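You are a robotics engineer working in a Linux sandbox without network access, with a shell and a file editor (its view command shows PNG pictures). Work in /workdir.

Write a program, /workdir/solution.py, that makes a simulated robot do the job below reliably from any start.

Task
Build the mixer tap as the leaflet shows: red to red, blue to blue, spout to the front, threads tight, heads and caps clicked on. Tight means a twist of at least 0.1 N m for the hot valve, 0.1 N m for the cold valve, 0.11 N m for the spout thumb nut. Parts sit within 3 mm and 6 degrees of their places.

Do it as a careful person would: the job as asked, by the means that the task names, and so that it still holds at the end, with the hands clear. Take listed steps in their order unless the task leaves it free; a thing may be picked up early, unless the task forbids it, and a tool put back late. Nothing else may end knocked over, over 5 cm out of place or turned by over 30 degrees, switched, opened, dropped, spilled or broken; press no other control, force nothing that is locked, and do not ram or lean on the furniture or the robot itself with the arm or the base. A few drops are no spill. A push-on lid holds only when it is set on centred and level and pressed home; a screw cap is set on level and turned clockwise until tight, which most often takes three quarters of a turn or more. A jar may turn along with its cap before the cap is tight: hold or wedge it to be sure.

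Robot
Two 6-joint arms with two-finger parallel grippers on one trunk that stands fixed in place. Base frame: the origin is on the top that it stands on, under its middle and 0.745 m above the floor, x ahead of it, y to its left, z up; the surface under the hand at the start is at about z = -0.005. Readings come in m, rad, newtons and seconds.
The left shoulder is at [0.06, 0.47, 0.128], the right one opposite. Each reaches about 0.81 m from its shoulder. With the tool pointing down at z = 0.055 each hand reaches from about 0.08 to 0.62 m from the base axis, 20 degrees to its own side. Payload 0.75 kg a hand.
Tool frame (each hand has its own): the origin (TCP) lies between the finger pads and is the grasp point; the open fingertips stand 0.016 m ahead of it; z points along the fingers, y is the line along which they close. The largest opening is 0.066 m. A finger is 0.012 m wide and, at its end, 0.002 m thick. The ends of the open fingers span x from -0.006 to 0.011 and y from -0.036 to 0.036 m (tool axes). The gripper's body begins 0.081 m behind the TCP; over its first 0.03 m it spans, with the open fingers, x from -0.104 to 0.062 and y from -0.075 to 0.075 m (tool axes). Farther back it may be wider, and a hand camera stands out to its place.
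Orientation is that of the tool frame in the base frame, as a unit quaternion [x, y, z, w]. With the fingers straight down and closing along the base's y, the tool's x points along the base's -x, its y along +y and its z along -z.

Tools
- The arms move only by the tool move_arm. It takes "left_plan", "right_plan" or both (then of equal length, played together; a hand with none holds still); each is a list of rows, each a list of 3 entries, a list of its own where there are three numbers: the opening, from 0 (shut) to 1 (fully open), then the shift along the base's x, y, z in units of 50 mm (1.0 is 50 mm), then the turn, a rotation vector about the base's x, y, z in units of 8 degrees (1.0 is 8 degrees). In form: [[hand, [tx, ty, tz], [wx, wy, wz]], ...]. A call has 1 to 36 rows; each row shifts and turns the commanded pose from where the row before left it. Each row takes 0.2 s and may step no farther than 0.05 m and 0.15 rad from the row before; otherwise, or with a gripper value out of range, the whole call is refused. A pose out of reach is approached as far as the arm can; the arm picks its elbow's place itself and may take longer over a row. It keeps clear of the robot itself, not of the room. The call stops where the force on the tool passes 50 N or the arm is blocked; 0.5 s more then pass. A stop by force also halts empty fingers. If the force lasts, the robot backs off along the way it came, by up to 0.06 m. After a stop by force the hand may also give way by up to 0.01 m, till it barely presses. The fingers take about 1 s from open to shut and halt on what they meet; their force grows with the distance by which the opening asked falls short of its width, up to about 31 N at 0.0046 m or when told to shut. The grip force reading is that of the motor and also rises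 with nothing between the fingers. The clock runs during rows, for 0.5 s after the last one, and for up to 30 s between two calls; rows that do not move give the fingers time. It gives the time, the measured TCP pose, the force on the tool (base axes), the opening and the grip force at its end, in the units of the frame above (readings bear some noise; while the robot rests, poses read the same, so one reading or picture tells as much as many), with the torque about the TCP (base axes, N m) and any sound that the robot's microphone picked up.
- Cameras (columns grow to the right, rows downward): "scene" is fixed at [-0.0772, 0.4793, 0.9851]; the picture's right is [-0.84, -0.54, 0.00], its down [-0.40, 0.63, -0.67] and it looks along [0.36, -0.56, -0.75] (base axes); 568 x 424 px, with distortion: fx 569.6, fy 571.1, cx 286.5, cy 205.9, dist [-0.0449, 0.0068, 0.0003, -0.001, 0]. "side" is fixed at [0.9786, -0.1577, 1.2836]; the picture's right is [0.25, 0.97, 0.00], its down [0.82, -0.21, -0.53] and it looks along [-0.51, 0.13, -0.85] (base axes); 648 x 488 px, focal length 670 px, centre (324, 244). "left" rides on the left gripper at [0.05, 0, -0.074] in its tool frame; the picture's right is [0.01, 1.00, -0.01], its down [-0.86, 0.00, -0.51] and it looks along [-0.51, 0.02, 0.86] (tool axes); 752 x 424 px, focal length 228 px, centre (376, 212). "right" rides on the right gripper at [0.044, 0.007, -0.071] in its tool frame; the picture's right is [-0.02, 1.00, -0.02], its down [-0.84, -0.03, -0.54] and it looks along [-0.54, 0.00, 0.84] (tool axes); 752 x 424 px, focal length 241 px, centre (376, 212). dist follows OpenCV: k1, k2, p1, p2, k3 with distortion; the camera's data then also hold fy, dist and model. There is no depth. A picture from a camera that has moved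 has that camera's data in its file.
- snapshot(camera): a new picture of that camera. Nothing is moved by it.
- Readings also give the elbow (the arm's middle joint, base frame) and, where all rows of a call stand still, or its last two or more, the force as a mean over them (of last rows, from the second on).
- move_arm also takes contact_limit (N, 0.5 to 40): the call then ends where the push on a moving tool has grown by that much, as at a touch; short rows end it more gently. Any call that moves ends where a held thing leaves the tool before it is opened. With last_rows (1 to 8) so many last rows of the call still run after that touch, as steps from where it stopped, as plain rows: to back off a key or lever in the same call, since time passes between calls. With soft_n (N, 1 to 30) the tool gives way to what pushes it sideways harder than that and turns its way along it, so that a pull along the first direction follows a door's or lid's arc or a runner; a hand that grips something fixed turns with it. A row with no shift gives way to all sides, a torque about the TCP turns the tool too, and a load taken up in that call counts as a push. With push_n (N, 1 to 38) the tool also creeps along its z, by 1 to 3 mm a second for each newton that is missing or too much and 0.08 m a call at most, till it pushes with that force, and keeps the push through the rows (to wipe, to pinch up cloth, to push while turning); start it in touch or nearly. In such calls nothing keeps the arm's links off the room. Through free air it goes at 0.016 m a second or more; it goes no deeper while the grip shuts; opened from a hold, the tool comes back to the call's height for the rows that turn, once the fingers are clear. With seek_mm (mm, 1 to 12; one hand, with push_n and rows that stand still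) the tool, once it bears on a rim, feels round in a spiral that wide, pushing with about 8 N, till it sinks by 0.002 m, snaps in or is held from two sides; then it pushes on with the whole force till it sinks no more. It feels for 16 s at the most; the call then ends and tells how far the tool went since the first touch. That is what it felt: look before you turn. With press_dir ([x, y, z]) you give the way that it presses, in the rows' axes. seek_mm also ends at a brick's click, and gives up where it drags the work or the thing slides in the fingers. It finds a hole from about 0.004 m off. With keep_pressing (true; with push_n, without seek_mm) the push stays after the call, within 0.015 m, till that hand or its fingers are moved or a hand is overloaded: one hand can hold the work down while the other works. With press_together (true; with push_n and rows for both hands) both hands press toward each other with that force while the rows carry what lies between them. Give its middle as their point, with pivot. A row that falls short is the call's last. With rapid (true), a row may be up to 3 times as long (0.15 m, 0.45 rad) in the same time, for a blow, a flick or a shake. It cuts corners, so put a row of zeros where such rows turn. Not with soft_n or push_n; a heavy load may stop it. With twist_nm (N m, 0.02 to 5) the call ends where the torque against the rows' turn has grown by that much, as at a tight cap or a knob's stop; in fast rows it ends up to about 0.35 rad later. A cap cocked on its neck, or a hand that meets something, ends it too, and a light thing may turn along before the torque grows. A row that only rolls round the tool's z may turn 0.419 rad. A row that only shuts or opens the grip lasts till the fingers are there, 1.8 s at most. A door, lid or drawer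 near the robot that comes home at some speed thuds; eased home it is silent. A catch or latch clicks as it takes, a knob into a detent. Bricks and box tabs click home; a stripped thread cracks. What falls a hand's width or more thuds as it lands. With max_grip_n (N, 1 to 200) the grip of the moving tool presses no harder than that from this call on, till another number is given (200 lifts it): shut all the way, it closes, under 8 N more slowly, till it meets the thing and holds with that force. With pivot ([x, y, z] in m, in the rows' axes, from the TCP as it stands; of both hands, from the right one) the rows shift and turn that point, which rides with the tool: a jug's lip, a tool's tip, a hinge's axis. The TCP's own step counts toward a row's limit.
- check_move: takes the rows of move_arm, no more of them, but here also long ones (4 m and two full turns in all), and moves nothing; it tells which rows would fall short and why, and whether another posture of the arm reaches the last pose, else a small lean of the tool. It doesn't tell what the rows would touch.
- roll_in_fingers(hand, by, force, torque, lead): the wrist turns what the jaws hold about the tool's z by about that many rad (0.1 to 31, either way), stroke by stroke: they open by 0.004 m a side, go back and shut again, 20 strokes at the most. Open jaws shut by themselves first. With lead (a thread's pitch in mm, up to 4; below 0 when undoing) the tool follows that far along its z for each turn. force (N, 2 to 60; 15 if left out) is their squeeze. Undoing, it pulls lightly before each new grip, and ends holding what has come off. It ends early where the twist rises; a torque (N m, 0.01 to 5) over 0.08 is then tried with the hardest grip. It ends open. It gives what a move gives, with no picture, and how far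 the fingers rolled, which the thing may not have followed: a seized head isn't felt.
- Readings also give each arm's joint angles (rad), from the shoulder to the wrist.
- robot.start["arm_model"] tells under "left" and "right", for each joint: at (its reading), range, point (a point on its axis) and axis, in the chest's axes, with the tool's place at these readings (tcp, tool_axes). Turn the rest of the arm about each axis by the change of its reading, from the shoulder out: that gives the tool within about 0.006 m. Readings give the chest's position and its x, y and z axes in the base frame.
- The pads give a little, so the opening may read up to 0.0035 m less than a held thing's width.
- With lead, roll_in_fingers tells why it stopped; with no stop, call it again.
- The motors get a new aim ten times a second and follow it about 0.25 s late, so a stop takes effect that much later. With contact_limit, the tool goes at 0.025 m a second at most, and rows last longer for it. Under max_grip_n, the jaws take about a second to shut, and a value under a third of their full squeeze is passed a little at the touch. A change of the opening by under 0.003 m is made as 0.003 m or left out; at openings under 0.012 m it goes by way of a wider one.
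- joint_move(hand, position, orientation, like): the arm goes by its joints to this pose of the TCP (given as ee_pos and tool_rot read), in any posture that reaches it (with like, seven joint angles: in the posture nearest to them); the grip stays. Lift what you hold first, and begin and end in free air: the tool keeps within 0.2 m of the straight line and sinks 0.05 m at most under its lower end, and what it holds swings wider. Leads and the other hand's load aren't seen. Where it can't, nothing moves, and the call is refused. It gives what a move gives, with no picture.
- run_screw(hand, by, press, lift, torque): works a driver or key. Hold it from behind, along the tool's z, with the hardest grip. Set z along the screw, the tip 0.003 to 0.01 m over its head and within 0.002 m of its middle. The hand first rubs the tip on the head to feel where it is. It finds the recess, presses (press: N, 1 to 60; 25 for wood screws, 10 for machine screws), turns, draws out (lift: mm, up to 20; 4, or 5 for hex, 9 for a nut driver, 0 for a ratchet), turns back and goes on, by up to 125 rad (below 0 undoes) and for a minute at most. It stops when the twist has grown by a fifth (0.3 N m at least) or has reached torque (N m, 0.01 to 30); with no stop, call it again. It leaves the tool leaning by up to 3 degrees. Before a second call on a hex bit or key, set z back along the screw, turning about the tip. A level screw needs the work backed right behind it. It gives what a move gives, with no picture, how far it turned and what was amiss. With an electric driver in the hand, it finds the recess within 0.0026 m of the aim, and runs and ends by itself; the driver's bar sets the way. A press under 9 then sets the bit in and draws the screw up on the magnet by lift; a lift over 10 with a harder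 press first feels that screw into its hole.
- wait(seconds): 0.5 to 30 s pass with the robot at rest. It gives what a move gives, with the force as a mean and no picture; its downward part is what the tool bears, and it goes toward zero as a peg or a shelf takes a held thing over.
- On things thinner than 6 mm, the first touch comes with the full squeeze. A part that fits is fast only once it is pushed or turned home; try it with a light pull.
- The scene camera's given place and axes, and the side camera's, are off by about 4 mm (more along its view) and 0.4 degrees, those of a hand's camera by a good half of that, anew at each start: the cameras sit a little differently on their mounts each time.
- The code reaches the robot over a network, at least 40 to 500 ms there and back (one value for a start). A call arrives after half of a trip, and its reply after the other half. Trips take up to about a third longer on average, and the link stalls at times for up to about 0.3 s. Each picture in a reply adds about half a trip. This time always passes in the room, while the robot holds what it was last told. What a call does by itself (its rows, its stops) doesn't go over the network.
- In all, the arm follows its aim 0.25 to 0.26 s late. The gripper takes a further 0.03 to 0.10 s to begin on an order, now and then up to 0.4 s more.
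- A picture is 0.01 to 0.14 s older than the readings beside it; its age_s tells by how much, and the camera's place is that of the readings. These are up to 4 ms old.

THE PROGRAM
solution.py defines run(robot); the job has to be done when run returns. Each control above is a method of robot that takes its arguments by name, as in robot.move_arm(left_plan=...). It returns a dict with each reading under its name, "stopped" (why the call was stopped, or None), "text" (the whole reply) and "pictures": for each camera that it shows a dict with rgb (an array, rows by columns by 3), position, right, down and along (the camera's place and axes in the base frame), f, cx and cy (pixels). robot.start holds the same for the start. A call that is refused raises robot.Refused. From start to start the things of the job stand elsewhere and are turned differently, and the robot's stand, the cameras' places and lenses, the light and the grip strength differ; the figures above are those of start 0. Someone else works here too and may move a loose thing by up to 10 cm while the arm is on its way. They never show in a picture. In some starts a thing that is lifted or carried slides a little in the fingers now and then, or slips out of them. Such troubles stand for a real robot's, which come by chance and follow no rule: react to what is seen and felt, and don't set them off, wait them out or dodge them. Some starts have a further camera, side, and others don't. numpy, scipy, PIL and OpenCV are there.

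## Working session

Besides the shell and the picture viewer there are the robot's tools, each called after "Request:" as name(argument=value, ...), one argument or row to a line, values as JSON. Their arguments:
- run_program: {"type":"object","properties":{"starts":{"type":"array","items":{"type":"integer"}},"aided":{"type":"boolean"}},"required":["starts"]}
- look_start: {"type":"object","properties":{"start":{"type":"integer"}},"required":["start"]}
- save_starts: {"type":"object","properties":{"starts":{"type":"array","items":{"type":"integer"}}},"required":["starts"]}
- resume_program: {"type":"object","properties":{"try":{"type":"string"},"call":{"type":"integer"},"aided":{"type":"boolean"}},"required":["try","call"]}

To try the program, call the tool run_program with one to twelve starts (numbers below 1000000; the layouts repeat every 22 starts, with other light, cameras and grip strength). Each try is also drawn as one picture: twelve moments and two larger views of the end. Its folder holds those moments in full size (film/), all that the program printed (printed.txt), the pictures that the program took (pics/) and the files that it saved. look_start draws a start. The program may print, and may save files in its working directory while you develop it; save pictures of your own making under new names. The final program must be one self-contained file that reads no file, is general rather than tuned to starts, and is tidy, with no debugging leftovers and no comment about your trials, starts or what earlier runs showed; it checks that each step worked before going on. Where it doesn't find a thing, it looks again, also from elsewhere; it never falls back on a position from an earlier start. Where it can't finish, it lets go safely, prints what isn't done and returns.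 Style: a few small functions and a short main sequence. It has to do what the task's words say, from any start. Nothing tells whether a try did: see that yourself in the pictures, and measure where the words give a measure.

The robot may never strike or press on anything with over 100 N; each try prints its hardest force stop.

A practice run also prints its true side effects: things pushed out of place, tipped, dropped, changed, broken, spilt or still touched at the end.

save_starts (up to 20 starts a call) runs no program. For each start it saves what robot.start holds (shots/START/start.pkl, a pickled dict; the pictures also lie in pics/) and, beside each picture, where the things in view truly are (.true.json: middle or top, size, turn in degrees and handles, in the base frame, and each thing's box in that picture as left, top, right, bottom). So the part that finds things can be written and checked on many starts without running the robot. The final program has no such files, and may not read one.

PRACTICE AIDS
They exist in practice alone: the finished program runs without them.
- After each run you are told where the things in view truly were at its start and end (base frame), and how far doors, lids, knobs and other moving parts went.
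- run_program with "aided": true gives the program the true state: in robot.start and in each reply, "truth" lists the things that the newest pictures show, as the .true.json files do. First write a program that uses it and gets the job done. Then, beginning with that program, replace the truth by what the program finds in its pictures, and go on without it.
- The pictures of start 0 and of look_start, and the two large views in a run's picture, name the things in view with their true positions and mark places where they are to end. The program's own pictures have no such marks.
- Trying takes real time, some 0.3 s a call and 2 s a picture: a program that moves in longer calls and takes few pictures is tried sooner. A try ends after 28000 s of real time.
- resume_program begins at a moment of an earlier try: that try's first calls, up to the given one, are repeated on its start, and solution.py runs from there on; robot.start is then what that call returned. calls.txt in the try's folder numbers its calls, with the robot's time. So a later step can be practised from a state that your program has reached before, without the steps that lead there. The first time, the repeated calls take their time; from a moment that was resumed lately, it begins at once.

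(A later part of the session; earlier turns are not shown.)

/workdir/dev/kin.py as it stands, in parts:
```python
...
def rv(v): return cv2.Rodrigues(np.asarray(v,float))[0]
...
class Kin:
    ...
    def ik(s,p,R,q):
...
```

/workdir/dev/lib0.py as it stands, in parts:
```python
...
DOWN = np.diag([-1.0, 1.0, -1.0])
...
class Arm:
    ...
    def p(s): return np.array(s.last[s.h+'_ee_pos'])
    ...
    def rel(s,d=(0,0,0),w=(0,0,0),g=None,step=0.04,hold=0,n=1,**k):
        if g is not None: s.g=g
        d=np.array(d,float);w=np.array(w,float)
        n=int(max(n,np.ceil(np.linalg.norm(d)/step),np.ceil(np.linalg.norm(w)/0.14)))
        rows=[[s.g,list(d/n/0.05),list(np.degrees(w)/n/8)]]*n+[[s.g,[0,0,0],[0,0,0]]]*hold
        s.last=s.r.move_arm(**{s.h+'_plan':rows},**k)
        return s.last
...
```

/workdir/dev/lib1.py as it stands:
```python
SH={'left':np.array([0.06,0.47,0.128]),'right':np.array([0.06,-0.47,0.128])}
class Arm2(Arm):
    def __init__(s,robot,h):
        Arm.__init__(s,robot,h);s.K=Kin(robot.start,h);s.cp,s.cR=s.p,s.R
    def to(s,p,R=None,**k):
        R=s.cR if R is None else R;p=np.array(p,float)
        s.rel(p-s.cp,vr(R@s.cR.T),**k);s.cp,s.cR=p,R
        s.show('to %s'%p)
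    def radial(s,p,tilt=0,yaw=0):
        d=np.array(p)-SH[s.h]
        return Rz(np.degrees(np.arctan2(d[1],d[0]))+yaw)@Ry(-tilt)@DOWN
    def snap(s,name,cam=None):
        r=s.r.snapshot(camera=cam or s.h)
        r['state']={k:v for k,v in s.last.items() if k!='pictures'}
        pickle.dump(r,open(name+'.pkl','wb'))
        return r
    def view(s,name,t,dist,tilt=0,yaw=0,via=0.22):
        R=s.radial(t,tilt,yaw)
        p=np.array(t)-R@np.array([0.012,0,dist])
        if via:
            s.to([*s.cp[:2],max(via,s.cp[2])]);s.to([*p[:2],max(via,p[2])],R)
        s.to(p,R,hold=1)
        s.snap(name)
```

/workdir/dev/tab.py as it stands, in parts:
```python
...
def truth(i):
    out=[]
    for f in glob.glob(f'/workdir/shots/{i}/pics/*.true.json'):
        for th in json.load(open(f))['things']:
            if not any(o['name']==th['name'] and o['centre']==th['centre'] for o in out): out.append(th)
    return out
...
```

Request:
run_program(
  starts=[0],
  aided=true,
)

```text
start 0: the program crashed; ended at 2 s after 2 calls; force stops 0; side effects: none; picture: runs/008_start0/film.png
truly, at the start (base frame, m): valve seal middle [0.202, 0.02, 0.017], turned 78.0 degrees; valve shroud middle [0.384, -0.225, 0.018], turned 87.0 degrees; valve seal middle [0.224, -0.183, 0.017], turned 91.0 degrees; valve shroud middle [0.298, -0.272, 0.018], turned 48.0 degrees; spout bearing middle [0.292, -0.343, 0.018], turned -91.0 degrees; swivel spout middle [0.417, -0.065, 0.038], turned 6.0 degrees; hot valve middle [0.467, 0.142, 0.017], turned 30.0 degrees; hot tap head middle [0.372, 0.099, 0.024], turned -82.0 degrees; hot index cap middle [0.216, -0.134, 0.015], turned 103.0 degrees; cold valve middle [0.448, -0.409, 0.008], turned -82.0 degrees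; cold tap head middle [0.262, 0.097, 0.024], turned 21.0 degrees; cold index cap middle [0.208, -0.036, 0.015], turned 125.0 degrees; spout thumb nut middle [0.436, -0.337, 0.016], turned 59.0 degrees; mixer body middle [0.315, -0.071, 0.084], turned -84.0 degrees; mixer tap board middle [0.315, -0.071, 0.018], turned -84.0 degrees
truly, at the end (base frame, m): valve seal middle [0.202, 0.02, 0.017], turned 78.0 degrees; valve shroud middle [0.384, -0.225, 0.018], turned 87.0 degrees; valve seal middle [0.224, -0.183, 0.017], turned 91.0 degrees; valve shroud middle [0.298, -0.272, 0.018], turned 48.0 degrees; spout bearing middle [0.292, -0.343, 0.018], turned -91.0 degrees; swivel spout middle [0.417, -0.065, 0.038], turned 6.0 degrees; hot valve middle [0.467, 0.142, 0.017], turned 30.0 degrees; hot tap head middle [0.372, 0.099, 0.024], turned -82.0 degrees; hot index cap middle [0.216, -0.134, 0.015], turned 103.0 degrees; cold valve middle [0.448, -0.409, 0.008], turned -82.0 degrees; cold tap head middle [0.262, 0.097, 0.024], turned 21.0 degrees; cold index cap middle [0.208, -0.036, 0.015], turned 125.0 degrees; spout thumb nut middle [0.436, -0.337, 0.016], turned 59.0 degrees; mixer body middle [0.315, -0.071, 0.084], turned -84.0 degrees; mixer tap board middle [0.315, -0.071, 0.018], turned -84.0 degrees; mixer tap leaflet middle [0.587, -0.045, 0.128], turned -85.0 degrees
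Traceback (most recent call last):
  File "solution.py", line 85, in run
    jm(q0-.06);path([q0-E[5]*.04,q0,q0,q0],'rep')
               ~~~~^^^^^^^^^^^^^^^^^^^^^^^^^^^^^^
  File "solution.py", line 82, in path
    cur[0]=q;a.last=robot.move_arm(right_plan=rows);rep(tag,q)
                    ~~~~~~~~~~~~~~^^^^^^^^^^^^^^^^^
Refused: row 1 steps farther than a row can; nothing moved
```

```bash
cd /workdir; cat runs/008_start0/o.txt | tr -s ' '
```

```text
(no output)
```

```bash
cd /workdir; sed -i 's/q0-.06/q0-.04/g' dev/e2.py; cat dev/lib0.py dev/kin.py dev/e2.py > solution.py
```

```text
(no output)
```

Request:
run_program(
  starts=[0],
  aided=true,
)

```text
start 0: the program ran to its end; ended at 88 s after 53 calls; force stops 0; side effects: none; picture: runs/009_start0/film.png
truly, at the start (base frame, m): valve seal middle [0.202, 0.02, 0.017], turned 78.0 degrees; valve shroud middle [0.384, -0.225, 0.018], turned 87.0 degrees; valve seal middle [0.224, -0.183, 0.017], turned 91.0 degrees; valve shroud middle [0.298, -0.272, 0.018], turned 48.0 degrees; spout bearing middle [0.292, -0.343, 0.018], turned -91.0 degrees; swivel spout middle [0.417, -0.065, 0.038], turned 6.0 degrees; hot valve middle [0.467, 0.142, 0.017], turned 30.0 degrees; hot tap head middle [0.372, 0.099, 0.024], turned -82.0 degrees; hot index cap middle [0.216, -0.134, 0.015], turned 103.0 degrees; cold valve middle [0.448, -0.409, 0.008], turned -82.0 degrees; cold tap head middle [0.262, 0.097, 0.024], turned 21.0 degrees; cold index cap middle [0.208, -0.036, 0.015], turned 125.0 degrees; spout thumb nut middle [0.436, -0.337, 0.016], turned 59.0 degrees; mixer body middle [0.315, -0.071, 0.084], turned -84.0 degrees; mixer tap board middle [0.315, -0.071, 0.018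], turned -84.0 degrees
truly, at the end (base frame, m): valve seal middle [0.202, 0.02, 0.017], turned 78.0 degrees; valve shroud middle [0.384, -0.225, 0.018], turned 87.0 degrees; valve seal middle [0.224, -0.183, 0.017], turned 91.0 degrees; valve shroud middle [0.298, -0.272, 0.018], turned 48.0 degrees; spout bearing middle [0.292, -0.343, 0.018], turned -91.0 degrees; swivel spout middle [0.417, -0.065, 0.038], turned 6.0 degrees; hot valve middle [0.467, 0.142, 0.017], turned 30.0 degrees; hot tap head middle [0.372, 0.099, 0.024], turned -82.0 degrees; hot index cap middle [0.216, -0.134, 0.015], turned 103.0 degrees; cold valve middle [0.448, -0.409, 0.008], turned -82.0 degrees; cold tap head middle [0.262, 0.097, 0.024], turned 21.0 degrees; cold index cap middle [0.208, -0.036, 0.015], turned 125.0 degrees; spout thumb nut middle [0.436, -0.337, 0.016], turned 59.0 degrees; mixer body middle [0.315, -0.071, 0.084], turned -84.0 degrees; mixer tap board middle [0.315, -0.071, 0.018], turned -84.0 degrees; mixer tap leaflet middle [0.587, -0.045, 0.128], turned -85.0 degrees
```

```bash
cd /workdir; cat runs/009_start0/o.txt | tr -s ' '
```

```text
rep c [0 0 0 0 0 0] q [-4 8 -3 0 7 -9] p [-0.4 -1.4 -2.4] [-0.3 -0.8 1.7] [-0.07 -0.1 0.1 ]
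rep c [0 0 0 0 0 0] q [ 0 6 0 -2 0 -4] p [-0. -0.6 -2.6] [1.4 0.3 3.4] [-0.06 0.01 0.1 ]
rep c [0 0 0 0 0 0] q [-4 8 6 -2 0 -4] p [-1.2 -2. -4.4] [2.3 0.2 2.9] [0.02 0.08 0.06]
rep c [0 0 0 0 0 0] q [-2 13 -5 0 5 -8] p [ 0.7 -1.1 -3.2] [-0.5 -1.2 1.2] [-0.06 -0.08 0.11]
rep c [0 0 0 0 0 0] q [-2 6 2 -2 0 -1] p [-0.3 -0.8 -3.4] [ 1.3 -1.1 2.5] [-0.06 -0.1 0.13]
j4 c [0 0 0 0 2 0] q [-2 6 2 -2 0 -4] p [-0.2 -0.8 -3.4] [ 1.6 -0.5 2.9] [0.04 0.01 0.04]
j4 c [0 0 0 0 4 0] q [-2 10 2 2 5 -8] p [-1.4 -0. -4.5] [3.7 0.1 2.9] [-0.08 0.11 0.08]
j4 c [0 0 0 0 6 0] q [-2 10 4 -2 4 -6] p [-1.6 -0.8 -5.1] [ 2.3 -0.3 2.9] [0.05 0.09 0.1 ]
j4 c [0 0 0 0 8 0] q [ 0 10 4 0 9 -9] p [-2.7 -0.4 -5.1] [-1. -0.4 0.5] [ 0.05 -0.1 0.07]
j4 c [ 0 0 0 0 10 0] q [-2 10 6 2 7 -4] p [-2.8 -0.3 -5.4] [ 2.9 -0. 2.9] [-0.04 0.08 0.09]
j4 c [ 0 0 0 0 12 0] q [-2 10 6 -2 10 -1] p [-3. -0.9 -5.5] [ 1.9 -0.9 3.2] [0.09 0.09 0.07]
j4 c [ 0 0 0 0 14 0] q [ 0 12 6 0 17 -4] p [-4.6 -0.5 -5.7] [-3.9 -0.5 0. ] [ 0.05 -0.13 0.07]
j4 c [ 0 0 0 0 16 0] q [-2 12 6 -2 16 1] p [-4.3 -0.8 -5.8] [ 0.7 -1. 1.3] [ 0.06 -0.01 0.09]
j4 c [ 0 0 0 0 14 0] q [ -2 12 6 0 12 -11] p [-3.4 -0.4 -5.9] [ 4.3 -0. 2.6] [-0.05 0.1 0.06]
j4 c [ 0 0 0 0 12 0] q [-2 12 6 -2 10 1] p [-3. -0.7 -5.9] [1.7 0.1 1.2] [ 0.07 -0.01 0.04]
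j4 c [ 0 0 0 0 10 0] q [-2 12 6 2 7 -6] p [-2.4 -0.3 -6. ] [4.1 0.1 2.5] [-0.07 0.1 0.09]
j4 c [0 0 0 0 8 0] q [-2 12 6 0 5 -9] p [-2. -0.6 -6. ] [4.3 0.6 1.9] [-0.07 0.11 0.07]
j4 c [0 0 0 0 6 0] q [ -2 12 6 0 4 -11] p [-1.7 -0.4 -6. ] [ 4.6 -1. 2.2] [-0.07 0.12 0.11]
j4 c [0 0 0 0 4 0] q [-2 12 6 0 2 -6] p [-1.4 -0.5 -5.9] [3.3 0.1 2.6] [-0.05 0.1 0.1 ]
j4 c [0 0 0 0 2 0] q [-2 12 6 -2 0 -4] p [-1.1 -1. -5.8] [ 0.7 -1.3 0.4] [ 0.06 -0.01 0.08]
rep c [0 0 0 0 0 0] q [ 0 8 4 0 2 -4] p [-0.9 -0.2 -3.8] [-1. 0.4 0.7] [-0.05 -0.09 0.08]
j1 c [0 2 0 0 0 0] q [ 0 10 4 0 5 -4] p [-1.7 -0.3 -5.1] [-2.8 -0.7 0.6] [ 0.09 -0.09 0.12]
j1 c [0 4 0 0 0 0] q [ 0 12 4 0 2 -9] p [-0.9 -0.1 -5.6] [0.9 0.1 2.9] [0.07 0.02 0.04]
j1 c [0 6 0 0 0 0] q [ 0 13 4 0 2 1] p [-0.9 -0.3 -6.4] [-0.6 -1.4 1.3] [ 0.05 -0.06 0.05]
j1 c [0 8 0 0 0 0] q [ 0 15 4 3 2 -11] p [-0.9 0.3 -7.1] [0.9 0.5 2.7] [-0.07 0.01 0.1 ]
j1 c [ 0 10 0 0 0 0] q [ 0 17 4 2 2 -6] p [-1. 0.1 -7.7] [-1.3 -0.7 2.8] [ 0.06 -0.03 0.07]
j1 c [ 0 12 0 0 0 0] q [ 0 18 4 0 2 -8] p [-0.9 -0.1 -8.4] [-0.1 0.1 2. ] [ 0.06 -0.05 0.06]
j1 c [ 0 14 0 0 0 0] q [ 0 20 4 -2 2 -6] p [-0.8 -0.4 -9.4] [-0.3 -1.3 2. ] [ 0.06 -0.01 0.08]
j1 c [ 0 16 0 0 0 0] q [ 0 22 4 0 2 -8] p [-0.7 -0.2 -9.8] [-0.3 0.2 2.4] [ 0.06 -0.05 0.06]
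j1 c [ 0 14 0 0 0 0] q [ 0 22 7 2 -5 -4] p [ -0.5 -0. -11.4] [ 4. -0.2 2.7] [-0.07 0.13 0.1 ]
j1 c [ 0 11 0 0 0 0] q [ 0 22 7 2 2 -11] p [ -1.5 0.3 -11. ] [4.4 0.5 1.4] [-0.04 0.05 0.12]
j1 c [0 8 0 0 0 0] q [ 0 22 7 -2 -2 -1] p [ -1.2 -0.5 -11.1] [ 1.3 -0. 0.7] [-0.07 -0.11 -0.03]
j1 c [0 5 0 0 0 0] q [ 0 22 7 0 0 -9] p [ -1.4 -0.2 -11.1] [ 3.1 -0.3 0.9] [-0.03 0.04 0.07]
j1 c [0 2 0 0 0 0] q [ 0 22 7 0 -2 -6] p [ -1.2 -0.2 -11.1] [6.1 0. 1.1] [-0.04 0.07 0.1 ]
j1 c [ 0 -1 0 0 0 0] q [ 0 22 7 0 0 -8] p [ -1.4 -0.2 -11.1] [ 5.7 -0.1 0.3] [-0.02 -0.11 0.05]
j1 c [ 0 -4 0 0 0 0] q [ 0 20 7 0 0 -4] p [ -1.7 -0.4 -10.2] [ 5.2 0. -1. ] [-0.06 -0.07 0.1 ]
j1 c [ 0 -7 0 0 0 0] q [ 0 17 7 0 2 -6] p [-1.9 -0.4 -8.8] [ 3.3 -0.5 -0.3] [-0.02 -0.11 0.08]
j1 c [ 0 -10 0 0 0 0] q [ 0 13 9 0 4 -4] p [-2.5 -0.6 -7.7] [ 2.7 -0.1 -2.2] [-0.05 -0.09 0.12]
j1 c [ 0 -13 0 0 0 0] q [ 0 10 9 0 -2 -2] p [-1.4 -0.3 -6.2] [ 9.6 -0.6 0.4] [0.08 0.11 0.04]
rep c [0 0 0 0 0 0] q [-2 10 -1 -2 4 -8] p [-0.2 -1. -3.4] [ 1.4 -0.5 2.9] [-0.09 -0.16 0.09]
rep2 c [0 0 0 0 0 0] q [-2 10 -1 0 7 -6] p [-0.6 -0.9 -3.4] [-1.6 -0. 1. ] [-0.05 -0.12 0.09]
rep2 c [0 0 0 0 0 0] q [-4 5 2 0 2 -8] p [-0.5 -1.6 -2.2] [ 1. -0.1 3.6] [-0.06 -0. 0.1 ]
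rep2 c [0 0 0 0 0 0] q [-4 6 2 -2 0 -9] p [-0.2 -1.8 -3.1] [-0.2 -1.1 2.7] [-0.06 -0.07 0.11]
rep2 c [0 0 0 0 0 0] q [-2 5 2 -3 0 -2] p [-0.2 -1.2 -2.8] [0.9 0.2 1.9] [-0.01 -0.08 0.08]
rep2 c [0 0 0 0 0 0] q [-6 5 4 -3 -3 -8] p [-0.2 -2.4 -3.1] [ 1. -1. 2.7] [-0.03 -0.05 0.06]
rep2 c [0 0 0 0 0 0] q [-2 6 2 -2 0 -6] p [-0.3 -0.7 -3.2] [ 2.6 -0. 2.7] [-0.07 0.03 0.07]
```

```bash
cd /workdir; cat > dev/e4.py <<'E'
def run(robot):
    pickle.dump(robot.start,open('start.pkl','wb'))
    body=[t for t in robot.start['truth'] if t['name']=='mixer body'][0]
    c=np.array(body['centre'])*[1,1,0];rng=np.random.default_rng(1)
    arms={h:Arm2(robot,h) for h in ('left','right')}
    def jm(a,p,R):
        q=a.K.ik(np.array(p),R,a.K.ik(np.array(p),a.radial(p),a.K.at))
        a.last=robot.joint_move(hand=a.h,position=list(p),orientation=list(Rot.from_matrix(R).as_quat()),like=list(np.insert(q,2,0)))
    for h,sg in (('left',1),('right',-1)): jm(arms[h],[.3,sg*.45,.28],DOWN)
    arms['left'].snap('scene','scene')
    for h,sg in (('left',1),('right',-1)):
        a=arms[h];k=0
        for i in range(15):
            t=c+[rng.uniform(-.04,.04),sg*rng.uniform(0,.18),.05]
            tilt=0 if i<9 else rng.uniform(15,55);yaw=0 if i<3 else rng.uniform(-1,1)*(150 if i<9 else 45)
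            if i==0: t=c+[0,sg*.16,.05]
            R=a.radial(t,tilt,yaw);p=t-R@[0,0,.2 if i==0 else .13];p[2]=max(p[2],.19)
            for j in range(2):
                try:
                    jm(a,p+j*rng.uniform(-1,1,3)*[.02,.02,.005],rv(j*rng.uniform(-.04,.04,3))@R);a.rel(hold=1);a.snap(f'{h}{k}');k+=1
                except robot.Refused as e: print(h,i,e)
        jm(a,[.3,sg*.45,.28],DOWN)
E
cat dev/lib0.py dev/kin.py dev/lib1.py dev/e4.py > solution.py
```

```text
(no output)
```

Request:
run_program(
  starts=[0,3,7,21],
  aided=true,
)

```text
start 0: the program ran to its end; ended at 207 s after 181 calls; force stops 0; side effects: none; picture: runs/010_start0/film.png
truly, at the start (base frame, m): valve seal middle [0.202, 0.02, 0.017], turned 78.0 degrees; valve shroud middle [0.384, -0.225, 0.018], turned 87.0 degrees; valve seal middle [0.224, -0.183, 0.017], turned 91.0 degrees; valve shroud middle [0.298, -0.272, 0.018], turned 48.0 degrees; spout bearing middle [0.292, -0.343, 0.018], turned -91.0 degrees; swivel spout middle [0.417, -0.065, 0.038], turned 6.0 degrees; hot valve middle [0.467, 0.142, 0.017], turned 30.0 degrees; hot tap head middle [0.372, 0.099, 0.024], turned -82.0 degrees; hot index cap middle [0.216, -0.134, 0.015], turned 103.0 degrees; cold valve middle [0.448, -0.409, 0.008], turned -82.0 degrees; cold tap head middle [0.262, 0.097, 0.024], turned 21.0 degrees; cold index cap middle [0.208, -0.036, 0.015], turned 125.0 degrees; spout thumb nut middle [0.436, -0.337, 0.016], turned 59.0 degrees; mixer body middle [0.315, -0.071, 0.084], turned -84.0 degrees; mixer tap board middle [0.315, -0.071, 0.018], turned -84.0 degrees
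truly, at the end (base frame, m): valve seal middle [0.202, 0.02, 0.017], turned 78.0 degrees; valve shroud middle [0.384, -0.225, 0.018], turned 87.0 degrees; valve seal middle [0.224, -0.183, 0.017], turned 91.0 degrees; valve shroud middle [0.298, -0.272, 0.018], turned 48.0 degrees; spout bearing middle [0.292, -0.343, 0.018], turned -91.0 degrees; swivel spout middle [0.417, -0.065, 0.038], turned 6.0 degrees; hot valve middle [0.467, 0.142, 0.017], turned 30.0 degrees; hot tap head middle [0.372, 0.099, 0.024], turned -82.0 degrees; hot index cap middle [0.216, -0.134, 0.015], turned 103.0 degrees; cold valve middle [0.448, -0.409, 0.008], turned -82.0 degrees; cold tap head middle [0.262, 0.097, 0.024], turned 21.0 degrees; cold index cap middle [0.208, -0.036, 0.015], turned 125.0 degrees; spout thumb nut middle [0.436, -0.337, 0.016], turned 59.0 degrees; mixer body middle [0.315, -0.071, 0.084], turned -84.0 degrees
left 3 it found no way there; nothing moved
left 3 it found no way there; nothing moved

start 3: the program ran to its end; ended at 169 s after 177 calls; force stops 0; side effects: none; picture: runs/010_start3/film.png
truly, at the start (base frame, m): valve seal middle [0.244, 0.022, 0.019], turned -88.0 degrees; valve shroud middle [0.316, 0.125, 0.019], turned -26.0 degrees; valve seal middle [0.223, -0.168, 0.019], turned 69.0 degrees; valve shroud middle [0.296, -0.271, 0.019], turned 9.0 degrees; spout bearing middle [0.254, -0.328, 0.019], turned -81.0 degrees; swivel spout middle [0.424, -0.099, 0.038], turned -6.0 degrees; hot valve middle [0.207, 0.101, 0.013], turned 88.0 degrees; hot tap head middle [0.407, -0.255, 0.024], turned -116.0 degrees; hot index cap middle [0.237, -0.058, 0.016], turned -166.0 degrees; cold valve middle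 [0.448, -0.357, 0.01], turned -14.0 degrees; cold tap head middle [0.438, 0.055, 0.024], turned -123.0 degrees; cold index cap middle [0.225, -0.124, 0.016], turned 28.0 degrees; spout thumb nut middle [0.259, -0.398, 0.006], turned -123.0 degrees; mixer body middle [0.329, -0.084, 0.081], turned -96.0 degrees; mixer tap board middle [0.329, -0.084, 0.019], turned -96.0 degrees; mixer tap leaflet middle [0.594, -0.141, 0.13], turned -97.0 degrees
truly, at the end (base frame, m): valve seal middle [0.244, 0.022, 0.019], turned -88.0 degrees; valve shroud middle [0.316, 0.125, 0.019], turned -26.0 degrees; valve seal middle [0.223, -0.168, 0.019], turned 69.0 degrees; valve shroud middle [0.296, -0.271, 0.019], turned 9.0 degrees; spout bearing middle [0.254, -0.328, 0.019], turned -81.0 degrees; swivel spout middle [0.424, -0.099, 0.038], turned -6.0 degrees; hot valve middle [0.207, 0.101, 0.013], turned 88.0 degrees; hot tap head middle [0.407, -0.255, 0.024], turned -116.0 degrees; hot index cap middle [0.237, -0.058, 0.016], turned -166.0 degrees; cold valve middle [0.448, -0.357, 0.01], turned -14.0 degrees; cold tap head middle [0.438, 0.055, 0.024], turned -123.0 degrees; cold index cap middle [0.225, -0.124, 0.016], turned 28.0 degrees; spout thumb nut middle [0.259, -0.398, 0.006], turned -123.0 degrees; mixer body middle [0.329, -0.084, 0.081], turned -96.0 degrees
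left 3 it found no way there; nothing moved
left 3 it found no way there; nothing moved
left 5 it found no way there; nothing moved
left 5 it found no way there; nothing moved

start 7: the program ran to its end; ended at 155 s after 185 calls; force stops 0; side effects: none; picture: runs/010_start7/film.png
truly, at the start (base frame, m): valve seal middle [0.154, 0.077, 0.02], turned 84.0 degrees; valve shroud middle [0.201, 0.145, 0.021], turned -114.0 degrees; valve seal middle [0.172, -0.127, 0.02], turned 112.0 degrees; valve shroud middle [0.272, -0.23, 0.021], turned 82.0 degrees; spout bearing middle [0.238, -0.288, 0.021], turned -83.0 degrees; swivel spout middle [0.368, -0.013, 0.041], turned 5.0 degrees; hot valve middle [0.222, 0.222, 0.023], turned 13.0 degrees; hot tap head middle [0.35, -0.195, 0.026], turned 125.0 degrees; hot index cap middle [0.175, -0.03, 0.017], turned -138.0 degrees; cold valve middle [0.296, -0.314, 0.023], turned -130.0 degrees; cold tap head middle [0.363, 0.137, 0.026], turned -89.0 degrees; cold index cap middle [0.161, 0.007, 0.017], turned -50.0 degrees; spout thumb nut middle [0.159, -0.263, 0.019], turned 17.0 degrees; mixer body middle [0.266, -0.017, 0.087], turned -85.0 degrees; mixer tap leaflet middle [0.521, -0.021, 0.13], turned -86.0 degrees; mixer tap board middle [0.266, -0.017, 0.021], turned -85.0 degrees
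truly, at the end (base frame, m): valve seal middle [0.154, 0.077, 0.02], turned 84.0 degrees; valve shroud middle [0.201, 0.145, 0.021], turned -114.0 degrees; valve seal middle [0.172, -0.127, 0.02], turned 112.0 degrees; valve shroud middle [0.272, -0.23, 0.021], turned 82.0 degrees; spout bearing middle [0.238, -0.288, 0.021], turned -83.0 degrees; swivel spout middle [0.368, -0.013, 0.041], turned 5.0 degrees; hot valve middle [0.222, 0.222, 0.023], turned 13.0 degrees; hot tap head middle [0.35, -0.195, 0.026], turned 125.0 degrees; hot index cap middle [0.175, -0.03, 0.017], turned -138.0 degrees; cold valve middle [0.296, -0.314, 0.023], turned -130.0 degrees; cold tap head middle [0.363, 0.137, 0.026], turned -89.0 degrees; cold index cap middle [0.161, 0.007, 0.017], turned -50.0 degrees; spout thumb nut middle [0.159, -0.263, 0.019], turned 17.0 degrees

start 21: the program ran to its end; ended at 211 s after 181 calls; force stops 0; side effects: none; picture: runs/010_start21/film.png
truly, at the start (base frame, m): valve seal middle [0.271, 0.068, 0.017], turned 80.0 degrees; valve shroud middle [0.339, 0.159, 0.018], turned 58.0 degrees; valve seal middle [0.286, -0.137, 0.017], turned 92.0 degrees; valve shroud middle [0.348, -0.184, 0.018], turned 20.0 degrees; spout bearing middle [0.349, -0.297, 0.017], turned 87.0 degrees; swivel spout middle [0.483, -0.024, 0.038], turned 5.0 degrees; hot valve middle [0.459, 0.225, 0.019], turned 173.0 degrees; hot tap head middle [0.431, 0.106, 0.023], turned -17.0 degrees; hot index cap middle [0.284, -0.012, 0.014], turned -170.0 degrees; cold valve middle [0.386, -0.387, 0.007], turned -32.0 degrees; cold tap head middle [0.465, -0.219, 0.023], turned 171.0 degrees; cold index cap middle [0.282, -0.091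, 0.014], turned -55.0 degrees; spout thumb nut middle [0.487, -0.307, 0.016], turned -41.0 degrees; mixer body middle [0.38, -0.026, 0.083], turned -86.0 degrees; mixer tap board middle [0.38, -0.026, 0.018], turned -86.0 degrees; mixer tap leaflet middle [0.648, -0.013, 0.127], turned -86.0 degrees
truly, at the end (base frame, m): valve seal middle [0.271, 0.068, 0.017], turned 80.0 degrees; valve shroud middle [0.339, 0.159, 0.018], turned 58.0 degrees; valve seal middle [0.286, -0.137, 0.017], turned 92.0 degrees; valve shroud middle [0.348, -0.184, 0.018], turned 20.0 degrees; spout bearing middle [0.349, -0.297, 0.017], turned 87.0 degrees; swivel spout middle [0.483, -0.024, 0.038], turned 5.0 degrees; hot valve middle [0.459, 0.225, 0.019], turned 173.0 degrees; hot tap head middle [0.431, 0.106, 0.023], turned -17.0 degrees; hot index cap middle [0.284, -0.012, 0.014], turned -170.0 degrees; cold valve middle [0.386, -0.387, 0.007], turned -32.0 degrees; cold tap head middle [0.465, -0.219, 0.023], turned 171.0 degrees; cold index cap middle [0.282, -0.091, 0.014], turned -55.0 degrees; spout thumb nut middle [0.487, -0.307, 0.016], turned -41.0 degrees
left 3 it found no way there; nothing moved
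left 3 it found no way there; nothing moved
```

Request:
save_starts(
  starts=[22,23,24,25,35,44,57,100013],
)

```text
shots/22: start.pkl, pics/000_scene.true.json, pics/000_right.true.json, pics/000_left.true.json, pics/000_side.true.json
shots/23: start.pkl, pics/000_scene.true.json, pics/000_right.true.json, pics/000_left.true.json, pics/000_side.true.json
shots/24: start.pkl, pics/000_scene.true.json, pics/000_right.true.json, pics/000_left.true.json, pics/000_side.true.json
shots/25: start.pkl, pics/000_scene.true.json, pics/000_right.true.json, pics/000_left.true.json, pics/000_side.true.json
shots/35: start.pkl, pics/000_scene.true.json, pics/000_right.true.json, pics/000_left.true.json, pics/000_side.true.json
shots/44: start.pkl, pics/000_scene.true.json, pics/000_right.true.json, pics/000_left.true.json, pics/000_side.true.json
shots/57: start.pkl, pics/000_scene.true.json, pics/000_right.true.json, pics/000_left.true.json, pics/000_side.true.json
shots/100013: start.pkl, pics/000_scene.true.json, pics/000_right.true.json, pics/000_left.true.json, pics/000_side.true.json
```

```bash
cd /workdir/dev; python3 -c "
from tab import *
for i in (0,22,44,2,24,13,35,57,100013,100013%22):
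    print(i,[(t['name'][:9],t['centre'],t['tilt'],t['size'][0]) for t in truth(i) if t['name'] in ('hot valve','spout thumb nut','mixer body')])
"
```

```text
0 [('hot valve', [0.467, 0.142, 0.017], 62, 0.034), ('spout thu', [0.436, -0.337, 0.016], 0, 0.035), ('mixer bod', [0.315, -0.071, 0.084], 0, 0.239)]
22 [('hot valve', [0.463, 0.143, 0.017], 62, 0.034), ('spout thu', [0.436, -0.337, 0.016], 0, 0.035), ('mixer bod', [0.315, -0.071, 0.084], 0, 0.239)]
44 [('hot valve', [0.466, 0.144, 0.017], 62, 0.034), ('spout thu', [0.436, -0.337, 0.016], 0, 0.035), ('mixer bod', [0.315, -0.071, 0.084], 0, 0.239)]
2 [('hot valve', [0.215, 0.234, 0.025], 105, 0.034), ('spout thu', [0.34, -0.295, 0.022], 0, 0.035), ('mixer bod', [0.321, -0.017, 0.09], 0, 0.242)]
24 [('hot valve', [0.216, 0.234, 0.025], 105, 0.034), ('spout thu', [0.34, -0.295, 0.022], 0, 0.035), ('mixer bod', [0.321, -0.017, 0.09], 0, 0.242)]
13 [('hot valve', [0.073, 0.152, 0.008], 105, 0.031), ('spout thu', [0.446, -0.231, 0.009], 39, 0.032), ('mixer bod', [0.287, -0.004, 0.078], 0, 0.219)]
35 [('hot valve', [0.067, 0.135, 0.008], 105, 0.031), ('spout thu', [0.444, -0.231, 0.01], 45, 0.032), ('mixer bod', [0.287, -0.004, 0.078], 0, 0.219)]
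57 [('hot valve', [0.105, 0.176, 0.008], 105, 0.031), ('spout thu', [0.444, -0.231, 0.011], 48, 0.032), ('mixer bod', [0.287, -0.004, 0.078], 0, 0.219)]
100013 [('hot valve', [0.124, 0.255, 0.016], 104, 0.033), ('spout thu', [0.099, -0.321, 0.012], 0, 0.034), ('mixer bod', [0.2, -0.035, 0.079], 0, 0.237)]
1 [('hot valve', [0.125, 0.257, 0.016], 104, 0.033), ('spout thu', [0.099, -0.321, 0.012], 0, 0.034)]
```

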